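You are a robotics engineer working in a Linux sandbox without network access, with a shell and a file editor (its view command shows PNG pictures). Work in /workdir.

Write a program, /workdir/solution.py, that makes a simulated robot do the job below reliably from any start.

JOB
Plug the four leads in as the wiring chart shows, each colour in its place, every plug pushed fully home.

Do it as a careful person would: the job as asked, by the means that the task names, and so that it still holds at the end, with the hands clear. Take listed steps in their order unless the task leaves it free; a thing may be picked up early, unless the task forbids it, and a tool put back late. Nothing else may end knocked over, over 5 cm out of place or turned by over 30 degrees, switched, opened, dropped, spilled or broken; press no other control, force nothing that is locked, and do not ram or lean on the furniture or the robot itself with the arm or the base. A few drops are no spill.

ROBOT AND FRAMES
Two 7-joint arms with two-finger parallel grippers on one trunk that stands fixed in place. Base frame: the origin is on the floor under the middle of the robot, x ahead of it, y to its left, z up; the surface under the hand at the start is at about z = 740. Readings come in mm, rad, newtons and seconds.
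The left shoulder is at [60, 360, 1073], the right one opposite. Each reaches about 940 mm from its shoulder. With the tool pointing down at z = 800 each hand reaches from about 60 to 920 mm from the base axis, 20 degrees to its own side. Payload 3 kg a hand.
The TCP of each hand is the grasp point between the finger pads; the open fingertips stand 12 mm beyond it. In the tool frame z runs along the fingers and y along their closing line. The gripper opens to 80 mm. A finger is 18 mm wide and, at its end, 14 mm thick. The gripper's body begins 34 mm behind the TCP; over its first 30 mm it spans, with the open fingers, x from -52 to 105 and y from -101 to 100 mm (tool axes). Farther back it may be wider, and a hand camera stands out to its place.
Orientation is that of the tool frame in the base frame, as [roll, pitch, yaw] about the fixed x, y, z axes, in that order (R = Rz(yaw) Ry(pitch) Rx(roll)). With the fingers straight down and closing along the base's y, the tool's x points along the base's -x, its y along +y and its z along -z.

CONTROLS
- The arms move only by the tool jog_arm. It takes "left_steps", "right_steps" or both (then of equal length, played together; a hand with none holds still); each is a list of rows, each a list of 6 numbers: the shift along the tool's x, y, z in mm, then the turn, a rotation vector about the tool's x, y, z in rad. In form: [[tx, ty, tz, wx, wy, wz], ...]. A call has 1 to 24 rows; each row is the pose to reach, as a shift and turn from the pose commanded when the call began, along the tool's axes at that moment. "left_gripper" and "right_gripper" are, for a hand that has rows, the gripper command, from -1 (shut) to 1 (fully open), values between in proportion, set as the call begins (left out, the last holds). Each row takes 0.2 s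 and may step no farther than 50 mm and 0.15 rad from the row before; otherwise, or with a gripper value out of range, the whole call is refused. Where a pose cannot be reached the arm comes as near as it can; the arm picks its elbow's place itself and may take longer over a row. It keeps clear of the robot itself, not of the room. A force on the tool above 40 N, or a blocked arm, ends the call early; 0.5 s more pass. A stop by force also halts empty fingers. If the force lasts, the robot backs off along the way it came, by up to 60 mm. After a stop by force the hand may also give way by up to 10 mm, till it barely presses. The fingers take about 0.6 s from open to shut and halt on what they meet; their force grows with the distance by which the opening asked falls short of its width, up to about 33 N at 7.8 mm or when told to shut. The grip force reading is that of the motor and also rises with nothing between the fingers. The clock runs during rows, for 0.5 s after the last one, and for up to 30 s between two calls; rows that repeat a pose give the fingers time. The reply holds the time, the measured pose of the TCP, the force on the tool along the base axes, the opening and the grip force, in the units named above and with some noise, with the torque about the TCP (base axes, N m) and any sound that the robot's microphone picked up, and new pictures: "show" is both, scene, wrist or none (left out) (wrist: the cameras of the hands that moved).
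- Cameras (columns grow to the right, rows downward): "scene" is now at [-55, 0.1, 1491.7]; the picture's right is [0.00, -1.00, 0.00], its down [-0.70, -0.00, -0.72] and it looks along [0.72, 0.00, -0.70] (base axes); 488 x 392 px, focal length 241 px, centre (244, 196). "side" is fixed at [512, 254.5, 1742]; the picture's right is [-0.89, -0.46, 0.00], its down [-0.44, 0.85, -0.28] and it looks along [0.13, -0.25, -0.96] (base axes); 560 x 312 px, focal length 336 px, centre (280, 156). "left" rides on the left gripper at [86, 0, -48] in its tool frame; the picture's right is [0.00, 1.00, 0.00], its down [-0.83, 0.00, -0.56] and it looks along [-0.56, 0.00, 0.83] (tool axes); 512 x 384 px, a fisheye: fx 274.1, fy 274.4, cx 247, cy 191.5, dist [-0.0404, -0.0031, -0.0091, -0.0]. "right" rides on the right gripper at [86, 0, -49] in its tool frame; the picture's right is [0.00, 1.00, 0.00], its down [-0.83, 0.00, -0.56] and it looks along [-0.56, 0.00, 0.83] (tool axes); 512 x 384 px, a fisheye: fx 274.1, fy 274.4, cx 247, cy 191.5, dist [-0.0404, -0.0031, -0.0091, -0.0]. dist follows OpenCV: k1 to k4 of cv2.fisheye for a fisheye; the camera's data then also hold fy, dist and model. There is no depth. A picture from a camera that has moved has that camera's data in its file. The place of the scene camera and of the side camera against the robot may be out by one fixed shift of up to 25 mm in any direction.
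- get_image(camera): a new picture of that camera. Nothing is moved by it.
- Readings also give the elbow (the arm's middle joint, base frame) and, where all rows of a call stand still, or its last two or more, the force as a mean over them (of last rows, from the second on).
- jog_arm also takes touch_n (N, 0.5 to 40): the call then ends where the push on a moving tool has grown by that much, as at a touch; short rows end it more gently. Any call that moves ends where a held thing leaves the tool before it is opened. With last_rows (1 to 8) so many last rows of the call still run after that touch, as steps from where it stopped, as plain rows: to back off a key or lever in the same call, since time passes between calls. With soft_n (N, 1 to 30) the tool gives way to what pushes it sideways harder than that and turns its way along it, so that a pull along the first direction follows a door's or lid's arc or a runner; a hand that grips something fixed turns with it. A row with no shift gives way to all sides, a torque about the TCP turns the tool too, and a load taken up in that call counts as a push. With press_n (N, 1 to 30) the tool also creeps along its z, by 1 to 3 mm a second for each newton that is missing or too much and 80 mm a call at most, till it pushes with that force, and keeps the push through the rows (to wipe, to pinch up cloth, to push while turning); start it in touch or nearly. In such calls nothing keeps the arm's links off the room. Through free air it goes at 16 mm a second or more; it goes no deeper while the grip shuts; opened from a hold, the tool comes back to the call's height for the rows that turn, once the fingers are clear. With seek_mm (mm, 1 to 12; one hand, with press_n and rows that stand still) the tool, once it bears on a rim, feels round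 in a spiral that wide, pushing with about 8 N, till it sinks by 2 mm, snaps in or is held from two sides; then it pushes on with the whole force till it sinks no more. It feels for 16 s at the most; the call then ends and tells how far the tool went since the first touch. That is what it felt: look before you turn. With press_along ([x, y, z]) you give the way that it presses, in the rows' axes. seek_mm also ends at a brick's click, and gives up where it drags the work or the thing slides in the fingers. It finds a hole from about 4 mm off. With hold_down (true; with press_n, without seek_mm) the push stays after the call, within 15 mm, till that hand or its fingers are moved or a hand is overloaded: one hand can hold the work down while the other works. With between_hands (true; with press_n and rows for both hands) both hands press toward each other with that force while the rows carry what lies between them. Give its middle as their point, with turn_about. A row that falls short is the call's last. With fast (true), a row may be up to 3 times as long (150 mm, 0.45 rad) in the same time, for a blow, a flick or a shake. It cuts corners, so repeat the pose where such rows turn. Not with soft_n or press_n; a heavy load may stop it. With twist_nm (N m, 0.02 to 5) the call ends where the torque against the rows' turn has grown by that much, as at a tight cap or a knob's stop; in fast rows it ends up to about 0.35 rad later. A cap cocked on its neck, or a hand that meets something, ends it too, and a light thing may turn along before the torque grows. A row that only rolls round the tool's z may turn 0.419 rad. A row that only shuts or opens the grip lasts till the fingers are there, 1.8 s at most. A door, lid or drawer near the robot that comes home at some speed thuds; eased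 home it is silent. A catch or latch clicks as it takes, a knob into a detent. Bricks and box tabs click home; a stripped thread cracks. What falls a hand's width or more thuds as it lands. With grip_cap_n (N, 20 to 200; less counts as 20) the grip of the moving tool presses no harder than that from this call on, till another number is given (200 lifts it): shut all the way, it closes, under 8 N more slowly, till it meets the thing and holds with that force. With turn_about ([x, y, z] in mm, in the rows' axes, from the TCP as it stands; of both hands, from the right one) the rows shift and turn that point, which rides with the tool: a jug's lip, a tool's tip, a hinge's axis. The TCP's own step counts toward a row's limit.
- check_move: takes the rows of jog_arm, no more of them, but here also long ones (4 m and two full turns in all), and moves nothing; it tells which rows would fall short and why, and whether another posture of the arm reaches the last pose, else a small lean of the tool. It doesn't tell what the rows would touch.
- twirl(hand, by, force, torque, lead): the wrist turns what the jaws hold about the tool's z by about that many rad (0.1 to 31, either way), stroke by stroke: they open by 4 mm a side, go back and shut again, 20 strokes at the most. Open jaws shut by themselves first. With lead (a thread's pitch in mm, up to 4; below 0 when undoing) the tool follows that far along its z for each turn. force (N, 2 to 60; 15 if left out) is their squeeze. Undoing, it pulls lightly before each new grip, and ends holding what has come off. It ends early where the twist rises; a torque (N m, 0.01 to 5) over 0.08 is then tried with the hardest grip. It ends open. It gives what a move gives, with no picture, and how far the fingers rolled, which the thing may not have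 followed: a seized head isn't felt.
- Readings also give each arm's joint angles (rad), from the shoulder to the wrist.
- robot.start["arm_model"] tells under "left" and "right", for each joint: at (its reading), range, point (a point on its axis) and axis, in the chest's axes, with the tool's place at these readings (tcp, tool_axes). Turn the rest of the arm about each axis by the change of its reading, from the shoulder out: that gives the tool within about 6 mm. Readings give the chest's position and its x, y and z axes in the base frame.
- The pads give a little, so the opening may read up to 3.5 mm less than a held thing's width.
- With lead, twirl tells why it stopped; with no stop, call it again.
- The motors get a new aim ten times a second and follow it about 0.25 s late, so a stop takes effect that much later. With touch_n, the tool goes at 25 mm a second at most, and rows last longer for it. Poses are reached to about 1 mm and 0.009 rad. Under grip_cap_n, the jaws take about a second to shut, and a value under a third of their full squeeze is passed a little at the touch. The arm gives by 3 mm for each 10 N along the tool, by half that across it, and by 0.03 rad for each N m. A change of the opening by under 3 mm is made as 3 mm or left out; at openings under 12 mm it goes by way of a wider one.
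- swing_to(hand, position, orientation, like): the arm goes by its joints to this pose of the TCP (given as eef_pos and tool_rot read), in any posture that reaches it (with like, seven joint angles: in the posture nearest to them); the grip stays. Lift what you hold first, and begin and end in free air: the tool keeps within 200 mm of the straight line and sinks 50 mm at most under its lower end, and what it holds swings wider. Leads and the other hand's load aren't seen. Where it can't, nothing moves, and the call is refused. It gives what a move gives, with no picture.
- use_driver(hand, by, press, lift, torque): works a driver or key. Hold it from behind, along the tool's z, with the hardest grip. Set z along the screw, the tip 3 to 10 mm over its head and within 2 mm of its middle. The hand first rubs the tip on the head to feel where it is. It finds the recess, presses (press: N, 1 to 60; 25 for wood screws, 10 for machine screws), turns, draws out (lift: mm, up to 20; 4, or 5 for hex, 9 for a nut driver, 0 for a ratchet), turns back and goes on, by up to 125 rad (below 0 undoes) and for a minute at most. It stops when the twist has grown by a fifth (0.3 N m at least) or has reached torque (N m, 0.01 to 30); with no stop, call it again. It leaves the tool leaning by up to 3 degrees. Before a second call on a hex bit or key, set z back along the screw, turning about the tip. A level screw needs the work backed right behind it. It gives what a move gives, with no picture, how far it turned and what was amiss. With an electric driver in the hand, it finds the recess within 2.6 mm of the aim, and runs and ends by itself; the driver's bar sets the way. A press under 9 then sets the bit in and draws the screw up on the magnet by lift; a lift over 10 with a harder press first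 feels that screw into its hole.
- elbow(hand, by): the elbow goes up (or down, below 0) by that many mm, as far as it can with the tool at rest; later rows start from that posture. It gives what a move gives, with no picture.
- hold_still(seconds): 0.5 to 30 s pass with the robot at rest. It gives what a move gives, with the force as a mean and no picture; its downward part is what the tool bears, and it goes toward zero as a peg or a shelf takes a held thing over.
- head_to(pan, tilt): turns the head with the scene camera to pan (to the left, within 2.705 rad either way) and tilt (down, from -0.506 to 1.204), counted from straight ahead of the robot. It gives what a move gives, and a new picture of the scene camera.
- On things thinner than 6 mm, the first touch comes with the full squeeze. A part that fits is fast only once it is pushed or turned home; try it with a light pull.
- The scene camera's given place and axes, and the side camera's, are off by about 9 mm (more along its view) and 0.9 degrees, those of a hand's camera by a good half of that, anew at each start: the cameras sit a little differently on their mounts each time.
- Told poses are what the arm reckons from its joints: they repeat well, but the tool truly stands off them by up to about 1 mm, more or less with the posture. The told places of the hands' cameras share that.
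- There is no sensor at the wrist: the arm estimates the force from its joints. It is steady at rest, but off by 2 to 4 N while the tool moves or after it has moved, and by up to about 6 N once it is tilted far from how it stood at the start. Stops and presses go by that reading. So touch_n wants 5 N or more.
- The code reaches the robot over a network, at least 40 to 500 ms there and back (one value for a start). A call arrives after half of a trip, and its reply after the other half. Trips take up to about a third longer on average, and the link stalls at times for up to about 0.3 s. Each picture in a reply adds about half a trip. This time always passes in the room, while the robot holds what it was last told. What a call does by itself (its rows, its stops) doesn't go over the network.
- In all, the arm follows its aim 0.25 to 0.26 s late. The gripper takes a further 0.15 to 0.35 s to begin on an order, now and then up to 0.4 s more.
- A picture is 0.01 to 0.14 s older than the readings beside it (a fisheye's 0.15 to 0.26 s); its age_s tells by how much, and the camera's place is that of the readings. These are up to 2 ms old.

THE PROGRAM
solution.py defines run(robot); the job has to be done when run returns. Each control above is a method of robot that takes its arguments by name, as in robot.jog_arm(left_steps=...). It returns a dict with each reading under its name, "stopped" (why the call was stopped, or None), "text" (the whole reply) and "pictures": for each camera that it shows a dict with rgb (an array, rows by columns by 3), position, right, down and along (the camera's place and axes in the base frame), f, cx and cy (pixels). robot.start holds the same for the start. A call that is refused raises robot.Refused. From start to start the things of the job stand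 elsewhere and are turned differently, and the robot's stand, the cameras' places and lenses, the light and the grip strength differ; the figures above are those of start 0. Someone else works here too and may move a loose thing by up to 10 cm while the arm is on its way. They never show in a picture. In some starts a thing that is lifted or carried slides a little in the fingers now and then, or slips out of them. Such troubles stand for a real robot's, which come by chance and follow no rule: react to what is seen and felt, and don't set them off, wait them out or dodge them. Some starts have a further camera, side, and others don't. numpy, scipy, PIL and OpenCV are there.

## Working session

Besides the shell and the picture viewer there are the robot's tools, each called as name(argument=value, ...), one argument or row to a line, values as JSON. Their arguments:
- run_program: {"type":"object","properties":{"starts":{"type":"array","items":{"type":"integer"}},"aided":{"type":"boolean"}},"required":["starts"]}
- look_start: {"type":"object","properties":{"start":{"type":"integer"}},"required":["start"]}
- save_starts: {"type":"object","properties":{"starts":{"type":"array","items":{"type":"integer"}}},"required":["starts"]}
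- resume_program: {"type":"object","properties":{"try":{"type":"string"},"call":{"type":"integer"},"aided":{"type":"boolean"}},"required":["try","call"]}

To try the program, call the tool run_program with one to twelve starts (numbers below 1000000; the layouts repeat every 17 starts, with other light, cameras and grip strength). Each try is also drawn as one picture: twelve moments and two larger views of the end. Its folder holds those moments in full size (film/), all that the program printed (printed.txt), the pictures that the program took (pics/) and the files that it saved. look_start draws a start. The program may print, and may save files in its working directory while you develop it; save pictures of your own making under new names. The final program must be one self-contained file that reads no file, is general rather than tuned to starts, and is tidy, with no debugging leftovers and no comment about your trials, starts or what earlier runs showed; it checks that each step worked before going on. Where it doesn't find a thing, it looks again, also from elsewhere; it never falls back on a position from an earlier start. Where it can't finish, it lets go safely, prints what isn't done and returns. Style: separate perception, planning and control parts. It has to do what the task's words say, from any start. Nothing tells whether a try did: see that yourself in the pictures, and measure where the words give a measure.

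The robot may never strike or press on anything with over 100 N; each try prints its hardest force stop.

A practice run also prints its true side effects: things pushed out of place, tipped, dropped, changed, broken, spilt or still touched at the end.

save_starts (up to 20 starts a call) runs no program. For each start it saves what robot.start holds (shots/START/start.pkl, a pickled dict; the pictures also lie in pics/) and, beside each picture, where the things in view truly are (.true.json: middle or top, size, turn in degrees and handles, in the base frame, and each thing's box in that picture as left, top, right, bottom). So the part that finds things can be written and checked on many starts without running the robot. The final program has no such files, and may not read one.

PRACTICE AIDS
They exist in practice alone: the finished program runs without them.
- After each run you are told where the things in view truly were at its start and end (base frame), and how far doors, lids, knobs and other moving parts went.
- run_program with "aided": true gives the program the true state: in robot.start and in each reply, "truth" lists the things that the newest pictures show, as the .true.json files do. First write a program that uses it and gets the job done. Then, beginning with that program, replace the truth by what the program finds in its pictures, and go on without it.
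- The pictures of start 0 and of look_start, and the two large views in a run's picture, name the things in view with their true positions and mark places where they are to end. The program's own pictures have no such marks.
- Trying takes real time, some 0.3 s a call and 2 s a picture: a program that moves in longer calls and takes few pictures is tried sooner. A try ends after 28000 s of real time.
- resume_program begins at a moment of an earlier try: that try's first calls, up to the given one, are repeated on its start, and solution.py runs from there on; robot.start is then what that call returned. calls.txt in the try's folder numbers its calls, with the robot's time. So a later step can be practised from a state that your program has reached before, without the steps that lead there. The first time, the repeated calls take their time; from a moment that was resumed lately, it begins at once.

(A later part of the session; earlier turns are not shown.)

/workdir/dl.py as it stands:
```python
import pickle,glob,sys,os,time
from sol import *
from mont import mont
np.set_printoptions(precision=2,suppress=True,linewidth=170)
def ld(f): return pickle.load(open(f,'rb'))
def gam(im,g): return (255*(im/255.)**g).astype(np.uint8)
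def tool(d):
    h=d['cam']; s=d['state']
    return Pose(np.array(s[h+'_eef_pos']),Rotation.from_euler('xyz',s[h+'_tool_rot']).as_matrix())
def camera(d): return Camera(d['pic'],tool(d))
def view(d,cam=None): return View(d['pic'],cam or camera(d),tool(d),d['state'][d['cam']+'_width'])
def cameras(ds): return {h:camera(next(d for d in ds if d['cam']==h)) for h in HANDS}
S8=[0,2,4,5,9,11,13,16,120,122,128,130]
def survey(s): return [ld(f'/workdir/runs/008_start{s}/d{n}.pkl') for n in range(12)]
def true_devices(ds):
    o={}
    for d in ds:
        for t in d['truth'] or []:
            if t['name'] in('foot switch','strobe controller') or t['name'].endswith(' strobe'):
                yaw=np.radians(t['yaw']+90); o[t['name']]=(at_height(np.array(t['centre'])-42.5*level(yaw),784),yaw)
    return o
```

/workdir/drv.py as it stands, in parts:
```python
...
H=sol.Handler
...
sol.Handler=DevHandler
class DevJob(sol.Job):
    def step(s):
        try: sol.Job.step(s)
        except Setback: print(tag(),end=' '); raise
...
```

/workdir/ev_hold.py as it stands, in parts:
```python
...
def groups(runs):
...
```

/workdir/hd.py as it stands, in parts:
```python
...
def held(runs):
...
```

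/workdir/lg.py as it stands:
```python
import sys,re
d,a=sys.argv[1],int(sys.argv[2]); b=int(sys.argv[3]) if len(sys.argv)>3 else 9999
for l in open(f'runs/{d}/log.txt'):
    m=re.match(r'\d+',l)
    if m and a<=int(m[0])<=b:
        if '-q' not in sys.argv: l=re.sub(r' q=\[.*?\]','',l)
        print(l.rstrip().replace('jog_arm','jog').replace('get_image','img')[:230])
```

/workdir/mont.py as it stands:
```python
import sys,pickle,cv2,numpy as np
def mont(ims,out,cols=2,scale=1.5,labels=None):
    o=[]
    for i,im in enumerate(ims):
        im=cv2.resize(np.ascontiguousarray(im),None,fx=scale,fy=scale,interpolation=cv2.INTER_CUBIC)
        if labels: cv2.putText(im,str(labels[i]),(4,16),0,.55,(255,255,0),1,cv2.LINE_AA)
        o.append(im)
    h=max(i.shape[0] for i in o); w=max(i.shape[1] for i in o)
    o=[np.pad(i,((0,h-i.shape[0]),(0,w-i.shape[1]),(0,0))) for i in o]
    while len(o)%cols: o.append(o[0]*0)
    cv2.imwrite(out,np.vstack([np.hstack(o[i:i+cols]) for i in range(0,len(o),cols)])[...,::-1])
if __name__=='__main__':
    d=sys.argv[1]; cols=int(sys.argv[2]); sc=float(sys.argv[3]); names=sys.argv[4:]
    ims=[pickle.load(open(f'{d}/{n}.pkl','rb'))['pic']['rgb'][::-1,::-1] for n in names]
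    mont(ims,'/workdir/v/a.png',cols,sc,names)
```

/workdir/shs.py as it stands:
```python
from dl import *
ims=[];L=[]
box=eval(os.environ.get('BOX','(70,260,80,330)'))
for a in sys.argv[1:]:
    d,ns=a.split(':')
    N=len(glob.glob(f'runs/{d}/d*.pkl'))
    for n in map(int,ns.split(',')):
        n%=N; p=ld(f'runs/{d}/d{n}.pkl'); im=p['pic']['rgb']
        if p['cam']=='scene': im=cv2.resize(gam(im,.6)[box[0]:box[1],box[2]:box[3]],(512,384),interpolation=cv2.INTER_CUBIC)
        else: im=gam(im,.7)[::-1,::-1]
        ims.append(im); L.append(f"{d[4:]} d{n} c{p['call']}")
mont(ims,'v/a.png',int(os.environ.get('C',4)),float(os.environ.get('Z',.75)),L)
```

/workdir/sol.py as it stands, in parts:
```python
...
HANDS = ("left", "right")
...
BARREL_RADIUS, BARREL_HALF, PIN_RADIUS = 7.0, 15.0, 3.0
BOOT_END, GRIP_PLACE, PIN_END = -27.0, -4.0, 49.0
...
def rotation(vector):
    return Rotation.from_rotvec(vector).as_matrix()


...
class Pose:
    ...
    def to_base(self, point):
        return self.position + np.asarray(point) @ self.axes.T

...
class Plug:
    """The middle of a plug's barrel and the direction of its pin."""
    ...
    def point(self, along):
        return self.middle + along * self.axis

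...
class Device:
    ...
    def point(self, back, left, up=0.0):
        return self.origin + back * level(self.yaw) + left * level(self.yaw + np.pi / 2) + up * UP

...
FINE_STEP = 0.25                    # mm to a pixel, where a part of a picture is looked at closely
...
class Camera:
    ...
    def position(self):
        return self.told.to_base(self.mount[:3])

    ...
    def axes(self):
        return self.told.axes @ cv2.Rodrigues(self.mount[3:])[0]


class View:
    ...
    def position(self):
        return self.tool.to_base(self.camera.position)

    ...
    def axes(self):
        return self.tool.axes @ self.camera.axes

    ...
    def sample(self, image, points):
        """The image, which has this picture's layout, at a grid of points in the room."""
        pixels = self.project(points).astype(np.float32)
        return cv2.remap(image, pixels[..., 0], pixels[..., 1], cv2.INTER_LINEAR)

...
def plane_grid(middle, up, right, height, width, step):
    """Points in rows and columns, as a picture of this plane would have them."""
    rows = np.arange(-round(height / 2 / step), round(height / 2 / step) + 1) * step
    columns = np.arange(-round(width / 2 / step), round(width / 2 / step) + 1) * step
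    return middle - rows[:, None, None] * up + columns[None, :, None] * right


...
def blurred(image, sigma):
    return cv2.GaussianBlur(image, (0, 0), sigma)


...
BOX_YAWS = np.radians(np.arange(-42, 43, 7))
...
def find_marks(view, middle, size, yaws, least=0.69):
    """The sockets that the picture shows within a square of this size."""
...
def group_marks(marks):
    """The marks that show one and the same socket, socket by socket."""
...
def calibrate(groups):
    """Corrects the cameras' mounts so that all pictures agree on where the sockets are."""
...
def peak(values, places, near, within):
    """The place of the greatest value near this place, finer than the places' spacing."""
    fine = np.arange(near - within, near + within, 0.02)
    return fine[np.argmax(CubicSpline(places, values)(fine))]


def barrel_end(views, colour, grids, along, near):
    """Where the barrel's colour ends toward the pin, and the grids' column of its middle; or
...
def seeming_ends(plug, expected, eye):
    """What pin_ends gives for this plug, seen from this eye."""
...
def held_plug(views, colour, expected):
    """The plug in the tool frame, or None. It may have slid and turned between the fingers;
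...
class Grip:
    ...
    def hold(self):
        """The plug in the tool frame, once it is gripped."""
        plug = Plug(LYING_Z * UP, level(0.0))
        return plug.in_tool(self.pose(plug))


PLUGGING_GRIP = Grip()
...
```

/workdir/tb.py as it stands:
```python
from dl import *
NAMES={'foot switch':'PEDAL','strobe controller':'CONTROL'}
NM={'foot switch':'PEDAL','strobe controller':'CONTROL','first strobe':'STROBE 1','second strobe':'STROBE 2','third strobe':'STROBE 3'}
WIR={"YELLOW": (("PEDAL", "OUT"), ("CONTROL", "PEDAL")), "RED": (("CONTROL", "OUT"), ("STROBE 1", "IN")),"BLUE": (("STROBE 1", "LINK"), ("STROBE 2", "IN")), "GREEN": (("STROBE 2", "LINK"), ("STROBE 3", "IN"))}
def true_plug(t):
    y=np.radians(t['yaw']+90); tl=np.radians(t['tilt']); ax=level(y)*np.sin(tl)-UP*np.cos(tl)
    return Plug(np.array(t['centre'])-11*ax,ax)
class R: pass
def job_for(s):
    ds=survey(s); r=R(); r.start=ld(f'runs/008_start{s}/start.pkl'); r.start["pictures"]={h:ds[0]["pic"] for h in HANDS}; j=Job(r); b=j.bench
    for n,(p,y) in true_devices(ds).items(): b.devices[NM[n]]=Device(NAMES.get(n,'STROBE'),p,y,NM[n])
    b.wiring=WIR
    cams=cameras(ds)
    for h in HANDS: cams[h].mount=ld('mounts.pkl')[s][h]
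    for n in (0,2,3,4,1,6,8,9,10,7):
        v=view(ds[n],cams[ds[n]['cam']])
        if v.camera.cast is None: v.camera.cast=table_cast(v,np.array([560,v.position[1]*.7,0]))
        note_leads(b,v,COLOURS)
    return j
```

```bash
cd /workdir && python3 lg.py 017_start7 100 114; python3 lg.py 017_start7 178 192 -q; python3 lg.py 017_start5 184 196; python3 lg.py 017_start0 55 68
```

```text
100 img left d22
101 jog l t=179.3 p=[599.8, -44.1, 845.0] F=[-2.5, -0.9, -0.6] w=13.2
102 img left d23
103 jog l t=181.9 p=[701.3, -18.0, 845.6] F=[-2.4, -1.7, -0.9] w=13.2
104 jog l t=184.6 p=[701.5, -17.2, 836.2] F=[-2.1, -0.6, 1.9] w=13.2  {'touch_n': 12.0} ["stopped in row 10 (left hand): the force on the tool changed by as much as was asked; the commanded pose now lies on the row's line, as far 
105 jog l t=201.7 p=[702.7, -11.1, 825.7] F=[-4.4, -2.7, 5.8] w=13.5  {'press_n': 12.0, 'seek_mm': 7.0} ['the left tool went since the first touch: [1.1, 6.0, -10.3]']
106 jog l t=204.8 p=[704.0, -10.3, 801.9] F=[-3.8, -0.4, 4.3] w=13.5  {'touch_n': 28.0}
107 jog l t=208.6 p=[704.1, -10.2, 797.9] F=[-1.5, -0.5, 1.5] w=13.5  {'press_n': 27.0} ['stopped in row 15 (left hand): the force on the tool passed its limit at 40 N (the readings are from after the stop); the commanded pose is 
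108 jog l t=209.7 p=[703.4, -10.3, 797.9] F=[-2.0, -2.3, -0.9] w=13.5  {'touch_n': 28.0}
109 jog l t=213.3 p=[704.7, -9.1, 798.5] F=[-0.5, -2.1, 0.0] w=13.5  {'press_n': 27.0} ['stopped in row 14 (left hand): the force on the tool passed its limit at 40 N (the readings are from after the stop); the commanded pose is n
110 jog l t=214.2 p=[704.5, -9.6, 797.6] F=[-2.1, -1.0, 3.7] w=13.5  {'touch_n': 28.0}
111 jog l t=217.7 p=[705.9, -9.3, 797.9] F=[-1.2, -1.5, 0.6] w=13.5  {'press_n': 27.0} ['stopped in row 14 (left hand): the force on the tool passed its limit at 40 N (the readings are from after the stop); the commanded pose is n
112 jog l t=219.0 p=[705.3, -10.4, 798.0] F=[-3.2, -0.5, 3.2] w=30.4  {'left_gripper': -0.25}
113 jog l t=220.5 p=[649.5, 13.5, 833.4] F=[-2.1, -1.4, 1.3] w=30.4
114 img left d24
178 jog l t=321.6 p=[431.2, -362.2, 1021.1] F=[-2.7, -1.8, -0.4] w=13.2 q=[ 0.45  1.08  1.22  1.36 -1.81  1.23 -1.62]
179 swing_to l t=322.7 p=[431.7, -358.9, 1036.4] F=[-3.0, 0.1, -5.9] w=12.9 q=[ 0.42  1.08  1.27  1.38 -1.83  1.26 -1.64] dq=0.13  ['stopped (right hand): the force on the tool passed its limit at 40 N (the readings are from after
180 swing_to REFUSED it found no way there; nothing moved
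181 jog l t=324.3 p=[437.7, -365.1, 979.0] F=[-1.7, -1.0, 0.4] w=12.9 q=[ 0.47  1.14  1.18  1.35 -1.87  1.2  -1.59]
182 jog l t=325.6 p=[444.1, -366.7, 937.7] F=[-1.9, -1.4, 0.9] w=12.9 q=[ 0.48  1.2   1.15  1.33 -1.93  1.17 -1.56]
183 jog l t=327.0 p=[450.6, -368.8, 895.9] F=[-2.5, -0.3, 1.4] w=12.9 q=[ 0.51  1.25  1.09  1.28 -1.96  1.12 -1.54]
184 jog l t=328.4 p=[456.2, -370.6, 854.1] F=[-2.6, -2.0, -0.7] w=12.9 q=[ 0.53  1.33  1.06  1.23 -2.01  1.09 -1.53]
185 jog l t=329.5 p=[456.7, -370.2, 820.5] F=[-2.3, -1.5, -0.5] w=12.9 q=[ 0.56  1.37  1.02  1.18 -2.03  1.05 -1.5 ]
186 jog l t=330.6 p=[457.3, -370.3, 788.2] F=[-2.0, -0.1, 2.1] w=12.9 q=[ 0.58  1.44  1.01  1.13 -2.08  1.03 -1.49]
187 swing_to l t=331.6 p=[454.4, -370.5, 794.2] F=[-3.7, -1.7, -0.5] w=13.2 q=[ 0.56  1.45  1.06  1.15 -2.1   1.05 -1.5 ] dq=0.08
188 jog l t=332.6 p=[455.0, -371.0, 774.9] F=[-2.1, -0.8, -1.2] w=13.2 q=[ 0.58  1.48  1.03  1.11 -2.11  1.03 -1.49]
189 jog l t=335.5 p=[454.8, -371.4, 755.4] F=[-2.6, -1.2, 1.5] w=13.2 q=[ 0.62  1.49  0.97  1.06 -2.08  0.98 -1.47]  {'touch_n': 6.0} ["stopped in row 10 (left hand): the force on the tool changed by as much as was asked; the comm
190 jog l t=336.8 p=[454.8, -370.0, 755.1] F=[-1.1, -2.7, 1.3] w=30.0 q=[ 0.62  1.48  0.97  1.07 -2.08  0.98 -1.47]  {'left_gripper': -0.25}
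191 jog l t=338.4 p=[454.8, -370.1, 804.4] F=[-5.0, -0.5, -0.2] w=30.0 q=[ 0.57  1.39  1.01  1.17 -2.04  1.02 -1.49]
184 img right d41
185 jog r t=269.5 p=[699.6, 224.6, 845.3] F=[-1.7, 0.9, 1.0] w=13.3
186 jog r t=272.1 p=[699.4, 224.8, 826.8] F=[-0.8, 1.7, 4.5] w=13.3  {'touch_n': 12.0}
187 jog r t=275.6 p=[699.5, 224.2, 817.1] F=[-1.1, -0.2, 5.3] w=13.3  {'touch_n': 28.0} ["stopped in row 14 (right hand): the force on the tool changed by as much as was asked; the commanded pose now lies on the row's line, as far
188 jog r t=277.4 p=[700.3, 224.8, 817.4] F=[-4.5, -4.1, 6.3] w=13.3  {'press_n': 27.0} ['stopped in row 7 (right hand): the force on the tool passed its limit at 43 N (the readings are from after the stop); the commanded pose is 
189 jog r t=280.1 p=[700.4, 224.9, 817.3] F=[-5.1, -4.4, 6.0] w=13.3  {'touch_n': 28.0} ["stopped in row 10 (right hand): the force on the tool changed by as much as was asked; the commanded pose now lies on the row's line, as far
190 jog r t=281.9 p=[700.9, 225.2, 816.9] F=[-5.3, -3.0, 5.0] w=13.5  {'press_n': 27.0} ['stopped in row 7 (right hand): the force on the tool passed its limit at 41 N (the readings are from after the stop); the commanded pose is 
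191 jog r t=284.6 p=[701.2, 225.3, 816.7] F=[-6.1, -3.8, 6.1] w=13.3  {'touch_n': 28.0} ["stopped in row 9 (right hand): the force on the tool changed by as much as was asked; the commanded pose now lies on the row's line, as far 
192 jog r t=289.9 p=[700.2, 224.6, 804.2] F=[2.5, 4.5, 24.6] w=13.5  {'press_n': 27.0} ['heard: snap']
193 jog r t=292.3 p=[700.1, 224.7, 804.1] F=[-0.9, 1.4, 1.0] w=30.4  {'right_gripper': -0.25}
194 jog r t=293.8 p=[664.8, 200.2, 854.8] F=[0.9, 1.0, 0.2] w=30.4
195 jog r t=294.6 p=[664.9, 200.5, 860.0] F=[0.6, 0.1, -0.1] w=30.4
196 img right d42
55 img left d14
56 jog l t=90.7 p=[865.5, 325.0, 846.6] F=[-1.5, 0.9, -2.4] w=13.0
57 jog l t=93.5 p=[865.6, 324.8, 834.3] F=[-1.7, 0.1, -1.1] w=13.0  {'touch_n': 12.0} ["stopped in row 10 (left hand): the force on the tool changed by as much as was asked; the commanded pose now lies on the row's line, as far al
58 jog l t=110.5 p=[871.4, 325.3, 826.4] F=[-3.6, 3.5, 6.6] w=13.2  {'press_n': 12.0, 'seek_mm': 7.0} ['the left tool went since the first touch: [5.9, 0.4, -7.7]']
59 jog l t=113.4 p=[865.5, 325.1, 811.1] F=[-24.4, 2.5, 21.1] w=13.6  {'touch_n': 28.0}
60 jog l t=114.9 p=[869.1, 324.6, 807.3] F=[-7.7, -1.8, 2.0] w=13.6  {'press_n': 27.0} ['stopped in row 5 (left hand): the force on the tool passed its limit at 41 N (the readings are from after the stop); the commanded pose is no
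61 jog l t=116.3 p=[869.0, 324.5, 806.7] F=[-13.4, -0.7, 13.2] w=13.6  {'touch_n': 28.0}
62 jog l t=117.5 p=[869.7, 324.1, 805.4] F=[-2.9, -1.1, 1.2] w=13.6  {'press_n': 27.0} ['stopped in row 4 (left hand): the force on the tool passed its limit at 40 N (the readings are from after the stop); the commanded pose is no
63 jog l t=118.6 p=[869.4, 324.3, 804.9] F=[-9.3, -2.6, 11.9] w=13.6  {'touch_n': 28.0}
64 jog l t=119.9 p=[872.4, 324.2, 807.0] F=[-4.9, -2.0, 6.1] w=13.6  {'press_n': 27.0} ['stopped in row 4 (left hand): the force on the tool passed its limit at 42 N (the readings are from after the stop); the commanded pose is no
65 jog l t=121.5 p=[872.2, 324.7, 809.3] F=[-4.1, 0.6, 2.1] w=29.6  {'left_gripper': -0.25}
66 jog l t=122.9 p=[817.3, 331.1, 850.1] F=[0.0, -0.4, -1.5] w=29.6
67 jog l t=123.7 p=[818.7, 330.0, 854.8] F=[-0.4, -0.1, -1.9] w=29.6
68 img left d15
```

```bash
cd /workdir && python3 shs.py 017_start0:12,13,14,15 017_start7:21,22,23,24 017_start5:39,40,41,42 && echo ok
```

```text
ok
```

View /workdir/v/a.png

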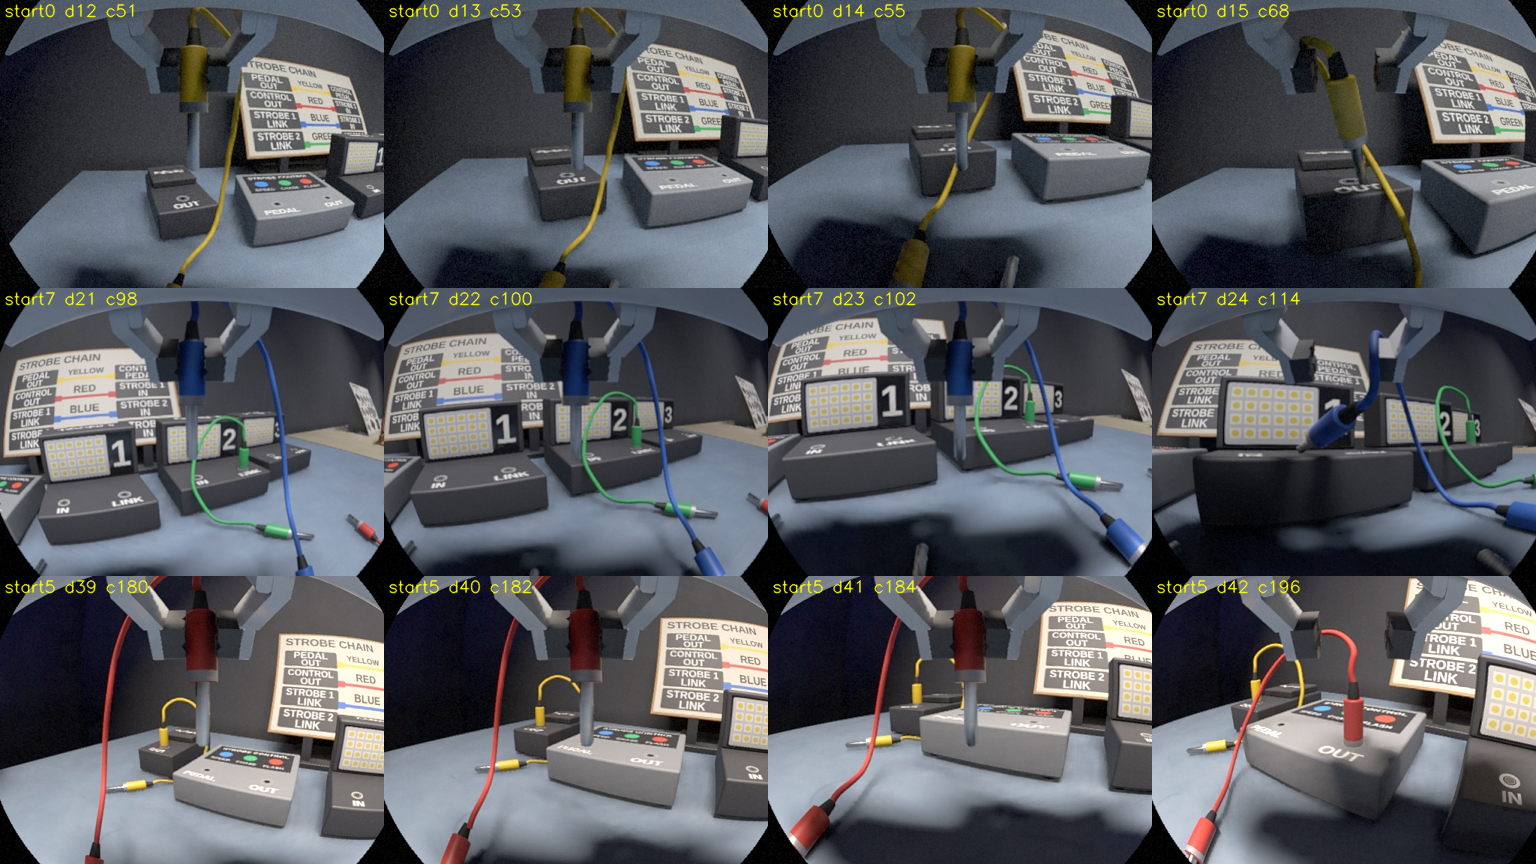

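```bash
cd /workdir && cat hd.py ev_hold.py; sed -n 1,200p ev_leads.py | head -40
```

```text
"""held-plug pictures with truth"""
from ev_leads import *
def held(runs):
    for r in runs:
        ds,cams,b=runinfo(r)
        for n,d in enumerate(ds):
            if d['cam'] not in cams: continue
            v=view(d,cams[d['cam']])
            if not 11<v.opening<15: continue
            T=[t for t in d['truth'] if t['name'].endswith(' plug') and np.linalg.norm(t['centre']-v.tool.position)<35]
            if not T: continue
            t=T[0]; c=v.tool.to_tool(t['centre']); best=[]
            for th in np.arange(10,110,.5):
                ax=v.tool.axes@[np.sin(np.radians(th)),0,np.cos(np.radians(th))]; best.append(abs(np.degrees(np.arccos(-ax[2]))-t['tilt'])+.002*abs(th-50))
            yield r,n,v,t['name'].split()[0].upper(),c,np.arange(10,110,.5)[np.argmin(best)]
from hd import *
H=PLUGGING_GRIP.hold()
def groups(runs):
    for r in runs:
        cur=[]
        for it in list(held([r]))+[None]:
            up=it is not None and abs(it[2].axes[2,2])<.6
            if cur and (not up or it[3]!=cur[-1][3] or it[1]-cur[-1][1]>2): yield cur; cur=[]
            if it is None: break
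            _,n,v,c,cen,th=it
            if v.tool.position[2]<760 and abs(th-45)<=1 and v.tool.axes[2,0]>.6: gauge_camera(v,c,H)
            if up and v.tool.position[2]>850: cur.append(it)
if __name__=='__main__':
  E=[]
  for g in groups(sys.argv[1:]):
    V=[i[2] for i in g][-3:]; c=g[0][3]; th=np.median([i[5] for i in g][-3:])
    def f(V):
        p=held_plug(V,c,H); return None if p is None else round(np.degrees(np.arctan2(p.axis[0],p.axis[2])),1)
    p=held_plug(V,c,H)
    print(g[0][0],[i[1] for i in g],c,'true',th,'fit',f(V),'slide %.1f'%((p.middle-H.middle)@H.axis) if p else '','single',[f([v]) for v in V],np.round(V[0].camera.pin_excess,1))
    if p: E.append(f(V)-th)
  print(np.mean(E),np.std(E),np.abs(E).max())
"""score note_leads on logged pictures"""
from tb import *
import sol
def runinfo(r):
    ds=[]; n=0
    while os.path.exists(f'runs/{r}/d{n}.pkl'): ds.append(ld(f'runs/{r}/d{n}.pkl')); n+=1
    s=int(r.split('start')[1]); M=ld('mounts.pkl')
    if os.path.exists(f'runs/{r}/mounts.pkl'): M={s:ld(f'runs/{r}/mounts.pkl')}
    cams=cameras(ds)
    for h in HANDS: cams[h].mount=M[s][h].copy()
    b=Bench(); b.wiring=WIR
    for n,(p,y) in true_devices(ds).items(): b.devices[NM[n]]=Device(NAMES.get(n,'STROBE'),p,y,NM[n])
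    for d in ds:
        if d['cam'] in cams and cams[d['cam']].cast is None:
            v=view(d,cams[d['cam']]); v.camera.cast=table_cast(v,np.array([560,v.position[1]*.8,0]))
    return ds,cams,b
def score(runs,verbose=True):
    tot=0; miss=[]; errs=[]; false=[]
    for r in runs:
        ds,cams,b=runinfo(r)
        for n,d in enumerate(ds):
            if d['cam'] not in cams: continue
            v=view(d,cams[d['cam']])
            if v.opening<20 or v.axes[2,2]>-.6 or v.tool.position[2]<790: continue
            b.loose={}; b.cords={}; note_leads(b,v,COLOURS)
            inner=cv2.erode(table_mask(v,b.blocks()),np.ones((31,31),np.uint8),borderValue=0)
            for c in COLOURS:
                T=[true_plug(t) for t in d['truth'] if t['name']==c.lower()+' plug']
                for i,p in enumerate(T):
                    o=Plug(p.point(11)+11*p.axis*[1,1,-1],p.axis*[-1,-1,1])
                    if n>12 and any(flat_distance(q.middle,o.middle)<10 for q in b.loose[c]): T[i]=o
                for p in T:
                    if p.middle[2]>765: continue
                    f=[q for q in b.loose[c] if flat_distance(q.middle,p.middle)<15]
                    dist=np.linalg.norm(p.middle-v.position)
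                    if f: errs.append((r,n,c,dist,(f[0].middle-p.middle)@p.axis,np.cross(p.axis,f[0].middle-p.middle)[2],np.degrees(wrap(yaw_of(f[0].axis)-yaw_of(p.axis))),p.axis[2]))
                    elif dist<420 and (v.sample(inner,np.array([[p.point(-30),p.point(20)]]))>.5).all(): miss.append((r,n,c,int(dist)))
                for q in b.loose[c]:
                    if not any(flat_distance(q.middle,p.middle)<15 for p in T): false.append((r,n,c,q.middle.round().tolist()))
    E=np.array([e[3:] for e in errs]); print('found',len(E),'miss',len(miss),'false',len(false))
```

```bash
cd /workdir && python3 - <<'EOF'
s=open('ev_leads.py').read()
s=s.replace("""    if os.path.exists(f'runs/{r}/mounts.pkl')""","""    if int(r[:3])>15 and not os.path.exists(f'runs/{r}/mounts.pkl'):
        cams=cameras(ds); marks=[]
        for d in ds[:10]:
            v=view(d,cams[d['cam']]); marks+=find_marks(v,np.array([770.,v.position[1]*.7,0]),640.,BOX_YAWS)
        calibrate(group_marks(marks)); pickle.dump({h:cams[h].mount for h in HANDS},open(f'runs/{r}/mounts.pkl','wb'))
    if os.path.exists(f'runs/{r}/mounts.pkl')""")
open('ev_leads.py','w').write(s)
s=open('drv.py').read()
s=s.replace("class DevJob(sol.Job):","""S=sol.Scout
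class DevScout(S):
    def survey(s):
        S.survey(s); import pickle; pickle.dump({h:c.mount for h,c in s.rig.cameras.items()},open('mounts.pkl','wb'))
sol.Scout=DevScout
class DevJob(sol.Job):""")
open('drv.py','w').write(s)
EOF
cat > strips.py <<'EOF'
from ev_hold import *
def strip(v,step=.35):
    g=plane_grid(H.point(33.),-H.axis,np.array([0,1.,0]),64.,26.,step); return gam(v.sample(v.rgb,v.tool.to_base(g)),.6)
if __name__=='__main__':
    G=[[i for i in g] for g in groups(sys.argv[1:])]
    ims=[]
    for g in G:
        im=np.hstack([strip(i[2]) for i in g][-3:]); im=np.pad(im,((14,0),(0,6),(0,0)))
        p=held_plug([i[2] for i in g][-3:],g[0][3],H)
        cv2.putText(im,f"{g[0][0][1:3]}s{g[0][0][9:]} d{g[-1][1]} t{g[-1][5]:.0f} f{np.degrees(np.arctan2(p.axis[0],p.axis[2])) if p else 0:.0f}",(0,11),0,.42,(255,255,0),1); ims.append(im)
    mont(ims,'v/a.png',7,1.0)
EOF
sed -i 's/v.tool.position\[2\]>850: cur/v.tool.position[2]>835 and v.opening<15: cur/' ev_hold.py; time python3 strips.py 016_start0 016_start5 017_start0 017_start5 017_start6 017_start7 && python3 ev_hold.py 016_start0 016_start5 017_start0 017_start5 017_start6 017_start7
```

```text
016_start0 [14, 15, 16] YELLOW true 45.0 fit 44.7 slide -0.6 single [np.float64(44.8), np.float64(44.7), np.float64(44.8)] [-0.1]
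016_start0 [29, 30, 31] RED true 52.0 fit 56.6 slide 1.4 single [np.float64(54.8), np.float64(50.9), np.float64(57.5)] [0.5]
016_start0 [54, 55, 56] GREEN true 46.0 fit 46.0 slide 1.2 single [np.float64(46.9), np.float64(45.7), np.float64(46.0)] [0.5 0.3]
016_start0 [68, 69, 70] GREEN true 47.0 fit 43.7 slide 1.1 single [np.float64(43.6), np.float64(43.7), np.float64(44.0)] [0.5 0.3]
016_start0 [87, 88, 89] BLUE true 51.0 fit 49.9 slide 0.3 single [np.float64(50.4), np.float64(49.8), np.float64(50.1)] [-0.1  0. ]
016_start5 [14, 15, 16] GREEN true 48.0 fit 48.8 slide 1.2 single [np.float64(49.4), np.float64(48.4), np.float64(48.9)] [0.7]
016_start5 [25, 26, 27] BLUE true 45.0 fit 45.7 slide 0.6 single [np.float64(45.5), np.float64(45.1), np.float64(45.9)] [0.6]
016_start5 [39, 40, 41] YELLOW true 46.0 fit 46.6 slide 1.5 single [np.float64(47.0), np.float64(46.1), np.float64(46.6)] [0.6 0.5]
016_start5 [54, 55, 56] RED true 45.0 fit 46.3 slide 0.8 single [np.float64(45.8), np.float64(51.8), np.float64(46.1)] [0.7 0.7]
016_start5 [80, 81, 82] GREEN true 109.5 fit 27.6 slide -5.4 single [np.float64(32.6), np.float64(44.5), np.float64(28.0)] [0.7 0.7]
017_start0 [12, 13, 14] YELLOW true 49.0 fit 59.9 slide 2.6 single [np.float64(60.5), np.float64(59.7), np.float64(38.2)] [-0.1]
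017_start0 [21, 22, 23] RED true 46.0 fit 45.7 slide 0.9 single [np.float64(53.0), np.float64(45.0), np.float64(45.9)] [1.]
017_start0 [30, 31, 32] GREEN true 44.0 fit 46.2 slide 1.2 single [np.float64(45.8), np.float64(46.6), np.float64(46.6)] [1.  0.8]
017_start0 [39, 40, 41] BLUE true 50.0 fit 50.2 slide 1.0 single [np.float64(50.4), np.float64(53.1), np.float64(48.7)] [-0.1  0.1]
017_start5 [12, 13, 14] GREEN true 44.0 fit 46.5 slide 0.2 single [np.float64(45.8), np.float64(58.8), np.float64(46.6)] [0.8]
017_start5 [21, 22, 23] BLUE true 45.0 fit 46.7 slide 1.0 single [np.float64(46.5), np.float64(49.5), np.float64(45.1)] [0.9]
017_start5 [30, 31, 32] YELLOW true 49.0 fit 47.8 slide 1.4 single [np.float64(48.2), np.float64(47.7), np.float64(49.1)] [0.9 0.7]
017_start5 [39, 40, 41] RED true 48.0 fit 47.0 slide 0.5 single [np.float64(46.7), np.float64(47.0), np.float64(47.2)] [0.8 0.5]
017_start6 [12, 13, 14] YELLOW true 45.0 fit 45.6 slide 0.6 single [np.float64(45.1), np.float64(64.7), np.float64(45.8)] [0.1]
017_start6 [21, 22, 23] RED true 45.0 fit 46.5 slide 0.7 single [np.float64(46.4), np.float64(46.7), np.float64(44.9)] [0.4]
017_start6 [30, 31, 32] GREEN true 45.0 fit 45.7 slide 0.9 single [np.float64(45.5), np.float64(61.7), np.float64(43.7)] [0.4 0.3]
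017_start6 [39, 40, 41] BLUE true 45.0 fit 46.2 slide 0.5 single [np.float64(59.9), np.float64(43.5), np.float64(46.4)] [ 0.1 -0. ]
017_start7 [12, 13, 14] GREEN true 44.0 fit 44.8 slide 0.4 single [np.float64(44.8), np.float64(59.1), np.float64(46.1)] [0.6]
017_start7 [21, 22, 23] BLUE true 45.0 fit 56.5 slide 2.0 single [np.float64(50.0), np.float64(56.6), np.float64(61.8)] [0.5]
017_start7 [30, 31, 32] YELLOW true 46.0 fit 46.5 slide 0.9 single [np.float64(46.9), np.float64(45.8), np.float64(30.5)] [0.5 0.3]
-1.8719999999999999 16.648808245637287 81.9
real	0m54.460s
user	0m49.360s
sys	0m6.805s
```

View /workdir/v/a.png

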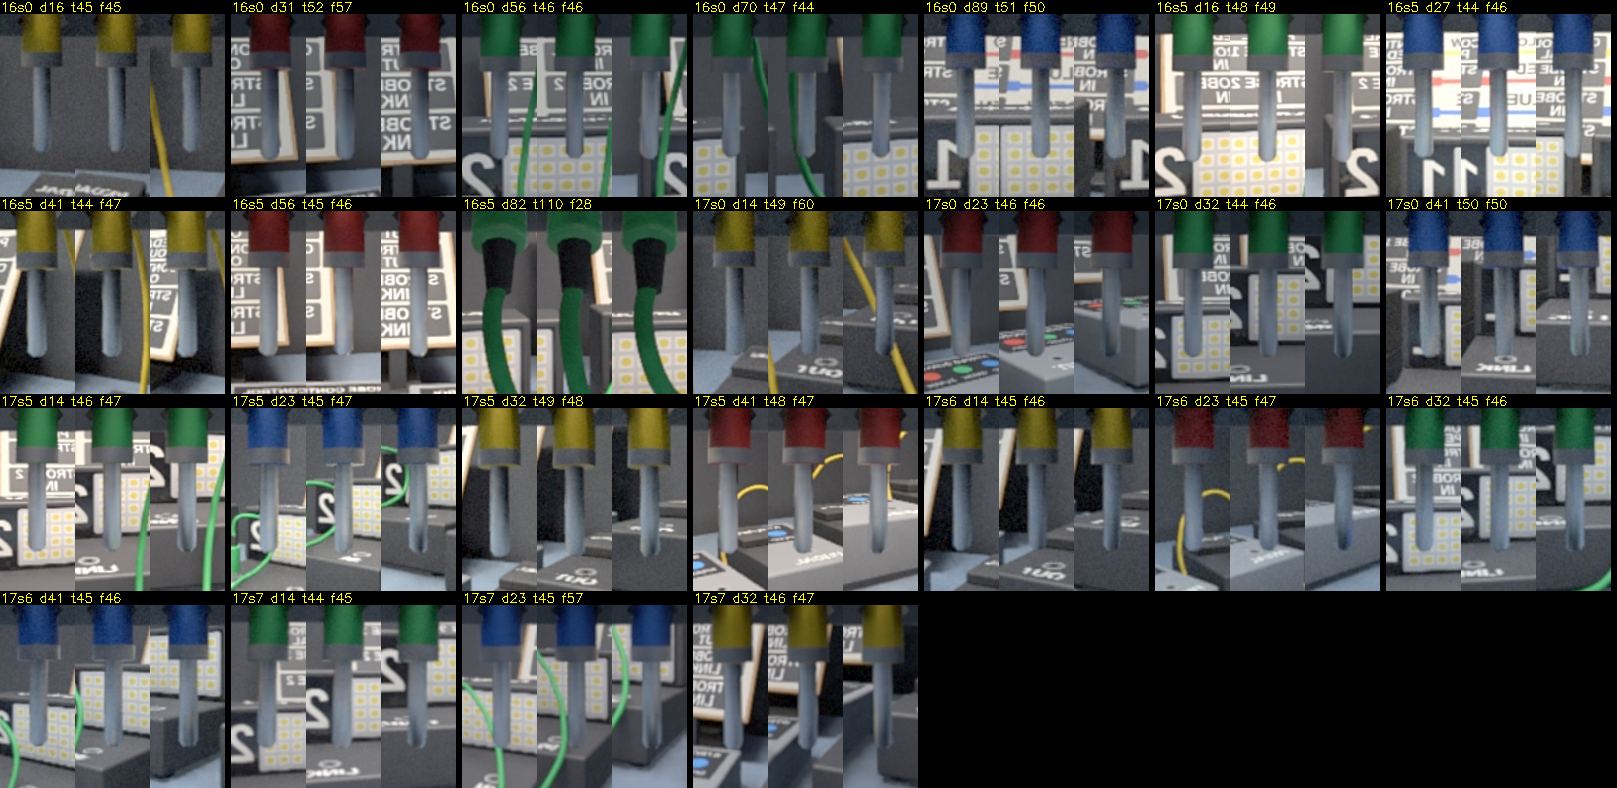

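```bash
cd /workdir && cat > cache_hold.py <<'EOF'
from ev_hold import *
C=ld('hold.pkl') if os.path.exists('hold.pkl') else {}
for r in sys.argv[1:]:
    items=list(held([r])); G=[]; cur=[]; flats={h:[] for h in HANDS}
    for it in items+[None]:
        up=it is not None and abs(it[2].axes[2,2])<.6
        if cur and (not up or it[3]!=cur[-1][3] or it[1]-cur[-1][1]>1):
            cam=cur[0][2].camera; G.append(dict(run=r,ns=[i[1] for i in cur],views=[i[2] for i in cur],colour=cur[0][3],th=[i[5] for i in cur],cen=[i[4] for i in cur],flats=[f for fl in flats.values() for f in fl if f[0].camera is cam])); cur=[]
        if it is None: break
        _,n,v,c,cen,th=it
        if v.tool.position[2]<760 and abs(th-45)<=1 and v.tool.axes[2,0]>.6: flats['left'].append((v,c))
        if up and v.tool.position[2]>835: cur.append(it)
    C[r]=G
for G in C.values():
    for g in G:
        for v in g['views']+[f[0] for f in g['flats']]: v.__dict__.pop('grey',None); v.__dict__.pop('clear',None)
pickle.dump(C,open('hold.pkl','wb')); print({r:len(G) for r,G in C.items()})
EOF
python3 cache_hold.py 014_start0 014_start5 014_start9 016_start0 016_start5 017_start0 017_start5 017_start6 017_start7
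cat > t_tip.py <<'EOF'
from dl import *
import sol
H=PLUGGING_GRIP.hold()
G=[g for v in ld('hold.pkl').values() for g in v if g['th'][-1]<80]
def prep(views,colour):
    grid = plane_grid(H.point(30.0), -H.axis, np.array([0.0, 1.0, 0.0]), 84.0, 32.0, FINE_STEP)
    along, grids = (grid[:, 0] - H.middle) @ H.axis, [view.tool.to_base(grid) for view in views]
    rim,col=barrel_end(views,colour,grids,along,BARREL_HALF)
    return dict(along=along,rim=rim,col=col,logs=[np.log(v.sample(v.rgb.astype(np.float32),g)+12) for v,g in zip(views,grids)],eye=views[0].camera.position)
D=[]
for g in G:
    d=prep(g['views'][-3:],g['colour']); d['flats']=[prep([v],c) for v,c in g['flats']]; d['th']=g['th'][-1]; d['name']=f"{g['run']} {g['ns'][-1]}"; D.append(d)
pickle.dump(D,open('tip.pkl','wb'))
EOF
python3 t_tip.py
cat > t_tip2.py <<'EOF'
from dl import *
H=PLUGGING_GRIP.hold(); D=ld('tip.pkl'); S=FINE_STEP
def field(l,sig,eps,pw):
    l=blurred(l,sig/S); gy,gx=np.gradient(l,S,axis=(0,1)); z=((gx+1j*gy)**2).sum(2); tr=(gx**2+gy**2).sum(2)
    return z/(tr+eps**2)**pw
def template(r,corner,side,neg,w):
    y,x=np.mgrid[-40:41,-24:25]*S
    qx,qy=np.abs(x)-(r-corner),y+corner
    sd=np.hypot(np.maximum(qx,0),np.maximum(qy,0))+np.minimum(np.maximum(qx,qy),0)-corner
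    gy,gx=np.gradient(sd); n=np.exp(2j*np.arctan2(gy,gx))
    T=np.exp(-(sd/w)**2/2)*n*np.where(y<-corner,side,1)*(y>-8)
    T-=neg*np.exp(-((np.abs(x)-r)/w)**2/2)*((y>0)&(y<8))
    return T
def detect(d,sel,sig=.4,eps=.04,pw=.8,r=3.,corner=2.5,side=.5,neg=.5,w=.35,prior=0):
    f=sum(field(d['logs'][i],sig,eps,pw) for i in sel)/len(sel); T=template(r,corner,side,neg,w)
    sc=cv2.filter2D(f.real,-1,T.real)+cv2.filter2D(f.imag,-1,T.imag); sc/=np.abs(T).sum()
    p=sc[:,d['col']-5:d['col']+6].max(1)
    t=peak(p,d['along'],d['rim']+34.5,7.); return t,np.interp(t,d['along'],p)
def theta(d,tip,ex):
    seen=np.array([d['rim'],tip-ex])
    def mv(s,t):
        ax=rotation([0,t,0])@H.axis; return Plug(H.point(GRIP_PLACE)+(s-GRIP_PLACE)*ax,ax)
    def mf(u):
        e=seeming_ends(mv(*u),H,d['eye'])-seen; return [e[0],e[1]-e[0],u[1]*1.5]
    return 45+np.degrees(least_squares(mf,np.zeros(2)).x[1])
def run(verbose=False,**k):
    E=[];E1=[];EX=[]
    for d in D:
        exs=[detect(f,[0],**k)[0]-f['rim']-np.diff(seeming_ends(H,H,f['eye']))[0] for f in d['flats']]; ex=np.median(exs or [0]); EX+=exs
        n=len(d['logs']); t,s=detect(d,range(n),**k); e=theta(d,t,ex)-d['th']; E.append(e); one=[detect(d,[i],**k) for i in range(n)]
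        e1=[theta(d,t1,ex)-d['th'] for t1,_ in one]; E1+=e1
        if verbose: print(d['name'],d['th'],'err %.1f sc %.2f'%(e,s),np.round(e1,1),np.round([o[1] for o in one],2),np.round(exs,1))
    E,E1=np.array(E),np.array(E1); print(k,'group mean %.1f sd %.1f max %.1f'%(E.mean(),E.std(),np.abs(E).max()),'single>4: %d/%d'%((np.abs(E1)>4).sum(),len(E1)),'ex %.2f %.2f'%(np.mean(EX),np.std(EX)))
if __name__=='__main__':
    run(True)
    for k in [dict(pw=1),dict(pw=.65),dict(eps=.1),dict(eps=.02),dict(corner=1.5),dict(corner=3),dict(side=1,neg=1),dict(side=0,neg=0),dict(side=.25,neg=.25),dict(r=2.7),dict(r=3.3),dict(sig=.25),dict(sig=.6)]: run(**k)
EOF
python3 t_tip2.py
```

```text
{'014_start0': 3, '014_start5': 3, '014_start9': 2, '016_start0': 5, '016_start5': 5, '017_start0': 4, '017_start5': 4, '017_start6': 4, '017_start7': 3}
014_start0 19 49.0 err -1.3 sc 0.25 [-1.9 -0.8 -1. ] [0.19 0.4  0.25] [0.1]
014_start0 39 47.0 err -2.4 sc 0.36 [-1.7 -2.3 10.7] [0.49 0.36 0.36] [1.]
014_start0 50 56.0 err 0.0 sc 0.51 [-1.9 -1.4  1.4] [0.56 0.5  0.68] [0.1 0.1]
014_start5 17 46.0 err -1.1 sc 0.63 [-0.6 -2.1 -0.6] [0.56 0.68 0.68] [0.2]
014_start5 29 46.0 err 0.7 sc 0.44 [0.2 0.6 0.4] [0.32 0.52 0.53] [0.9]
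014_start5 39 48.0 err -1.5 sc 0.48 [-1.3 -2.2 -0.8] [0.54 0.41 0.56] [0.2 0.4]
014_start9 17 49.0 err 0.4 sc 0.69 [0.  0.4 0.7] [0.58 0.85 0.66] [-0.1]
014_start9 39 49.0 err 1.6 sc 0.40 [ 2.5 -0.2  2.2] [0.43 0.43 0.42] [0.3]
016_start0 16 45.0 err 0.1 sc 0.46 [ 0.1  0.4 -0.3] [0.46 0.42 0.5 ] [-0.1]
016_start0 31 52.0 err -1.9 sc 0.53 [-2.6 -1.7 -1.5] [0.53 0.61 0.48] [0.4]
016_start0 56 46.0 err -0.8 sc 0.42 [-0.9 -0.5 -0.7] [0.41 0.56 0.3 ] [0.4 0.3]
016_start0 70 47.0 err -3.6 sc 0.47 [-4.  -3.5 -3.4] [0.45 0.56 0.4 ] [0.4 0.3]
016_start0 89 51.0 err -1.4 sc 0.50 [-1.5 -1.6 -0.8] [0.4  0.6  0.51] [-0.1 -0. ]
016_start5 16 48.0 err -0.7 sc 0.42 [-1.6 -0.5 -0.7] [0.38 0.64 0.28] [0.9]
016_start5 27 44.0 err 1.0 sc 0.26 [ 1.4  1.1 -0.5] [0.43 0.27 0.17] [0.6]
016_start5 41 44.0 err 2.4 sc 0.65 [2.4 2.6 2.3] [0.72 0.53 0.73] [0.6 0.5]
016_start5 56 45.0 err 0.2 sc 0.38 [ 0.1 -1.4  1.5] [0.43 0.32 0.55] [0.9 0.7]
017_start0 14 49.0 err 0.6 sc 0.30 [0.4 1.3 0.8] [0.32 0.37 0.3 ] [-0.3]
017_start0 23 46.0 err 0.1 sc 0.33 [ 7.7 -0.3  1. ] [0.33 0.42 0.31] [1.]
017_start0 32 44.0 err 2.8 sc 0.39 [1.9 3.3 3.6] [0.64 0.25 0.32] [1.  0.7]
017_start0 41 50.0 err -0.9 sc 0.43 [-0.2 -1.4 -1. ] [0.59 0.43 0.36] [-0.3  0. ]
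017_start5 14 46.0 err -0.1 sc 0.37 [-0.6 -2.2  0.1] [0.7  0.21 0.3 ] [0.9]
017_start5 23 45.0 err 1.0 sc 0.40 [-1.5  3.1  0.6] [0.49 0.39 0.48] [0.9]
017_start5 32 49.0 err -0.3 sc 0.43 [ 0.3 -1.8 -0.1] [0.72 0.3  0.35] [0.9 0.7]
017_start5 41 48.0 err -0.6 sc 0.45 [-1.4 -0.5 -0.2] [0.44 0.52 0.43] [0.9 0.6]
017_start6 14 45.0 err 0.7 sc 0.39 [0.2 0.2 1.9] [0.66 0.27 0.32] [0.1]
017_start6 23 45.0 err 0.5 sc 0.45 [0.5 0.4 0.7] [0.41 0.57 0.4 ] [0.4]
017_start6 32 45.0 err 1.1 sc 0.36 [0.1 1.4 0.2] [0.6  0.29 0.32] [0.4 0.3]
017_start6 41 45.0 err 1.1 sc 0.47 [0.4 1.9 1.7] [0.63 0.24 0.58] [0.1 0.1]
017_start7 14 44.0 err 1.8 sc 0.25 [16.3  2.   2.2] [0.29 0.3  0.26] [0.7]
017_start7 23 45.0 err 0.6 sc 0.25 [-1.5 12.7  2.1] [0.41 0.16 0.34] [0.4]
017_start7 32 46.0 err -0.7 sc 0.30 [-0.6 -0.6 -6.7] [0.4  0.44 0.19] [0.4 0.4]
{} group mean -0.0 sd 1.3 max 3.6 single>4: 5/96 ex 0.41 0.36
{'pw': 1} group mean -0.2 sd 1.5 max 3.7 single>4: 5/96 ex 0.48 0.38
{'pw': 0.65} group mean 0.0 sd 1.3 max 3.6 single>4: 7/96 ex 0.39 0.36
{'eps': 0.1} group mean -0.0 sd 1.3 max 3.6 single>4: 5/96 ex 0.41 0.36
{'eps': 0.02} group mean -0.0 sd 1.4 max 3.6 single>4: 5/96 ex 0.42 0.36
{'corner': 1.5} group mean 0.0 sd 1.8 max 5.8 single>4: 9/96 ex 0.29 0.38
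{'corner': 3} group mean 0.0 sd 1.3 max 3.4 single>4: 3/96 ex 0.54 0.35
{'side': 1, 'neg': 1} group mean 0.0 sd 1.4 max 3.5 single>4: 7/96 ex 0.40 0.36
{'side': 0, 'neg': 0} group mean -0.1 sd 1.3 max 3.7 single>4: 7/96 ex 0.43 0.35
{'side': 0.25, 'neg': 0.25} group mean -0.1 sd 1.3 max 3.7 single>4: 4/96 ex 0.42 0.36
{'r': 2.7} group mean -0.1 sd 1.3 max 3.6 single>4: 2/96 ex 0.48 0.36
{'r': 3.3} group mean -0.1 sd 1.4 max 3.6 single>4: 4/96 ex 0.36 0.36
{'sig': 0.25} group mean 0.0 sd 1.3 max 3.6 single>4: 3/96 ex 0.41 0.36
{'sig': 0.6} group mean -0.1 sd 1.4 max 3.7 single>4: 7/96 ex 0.41 0.37
```

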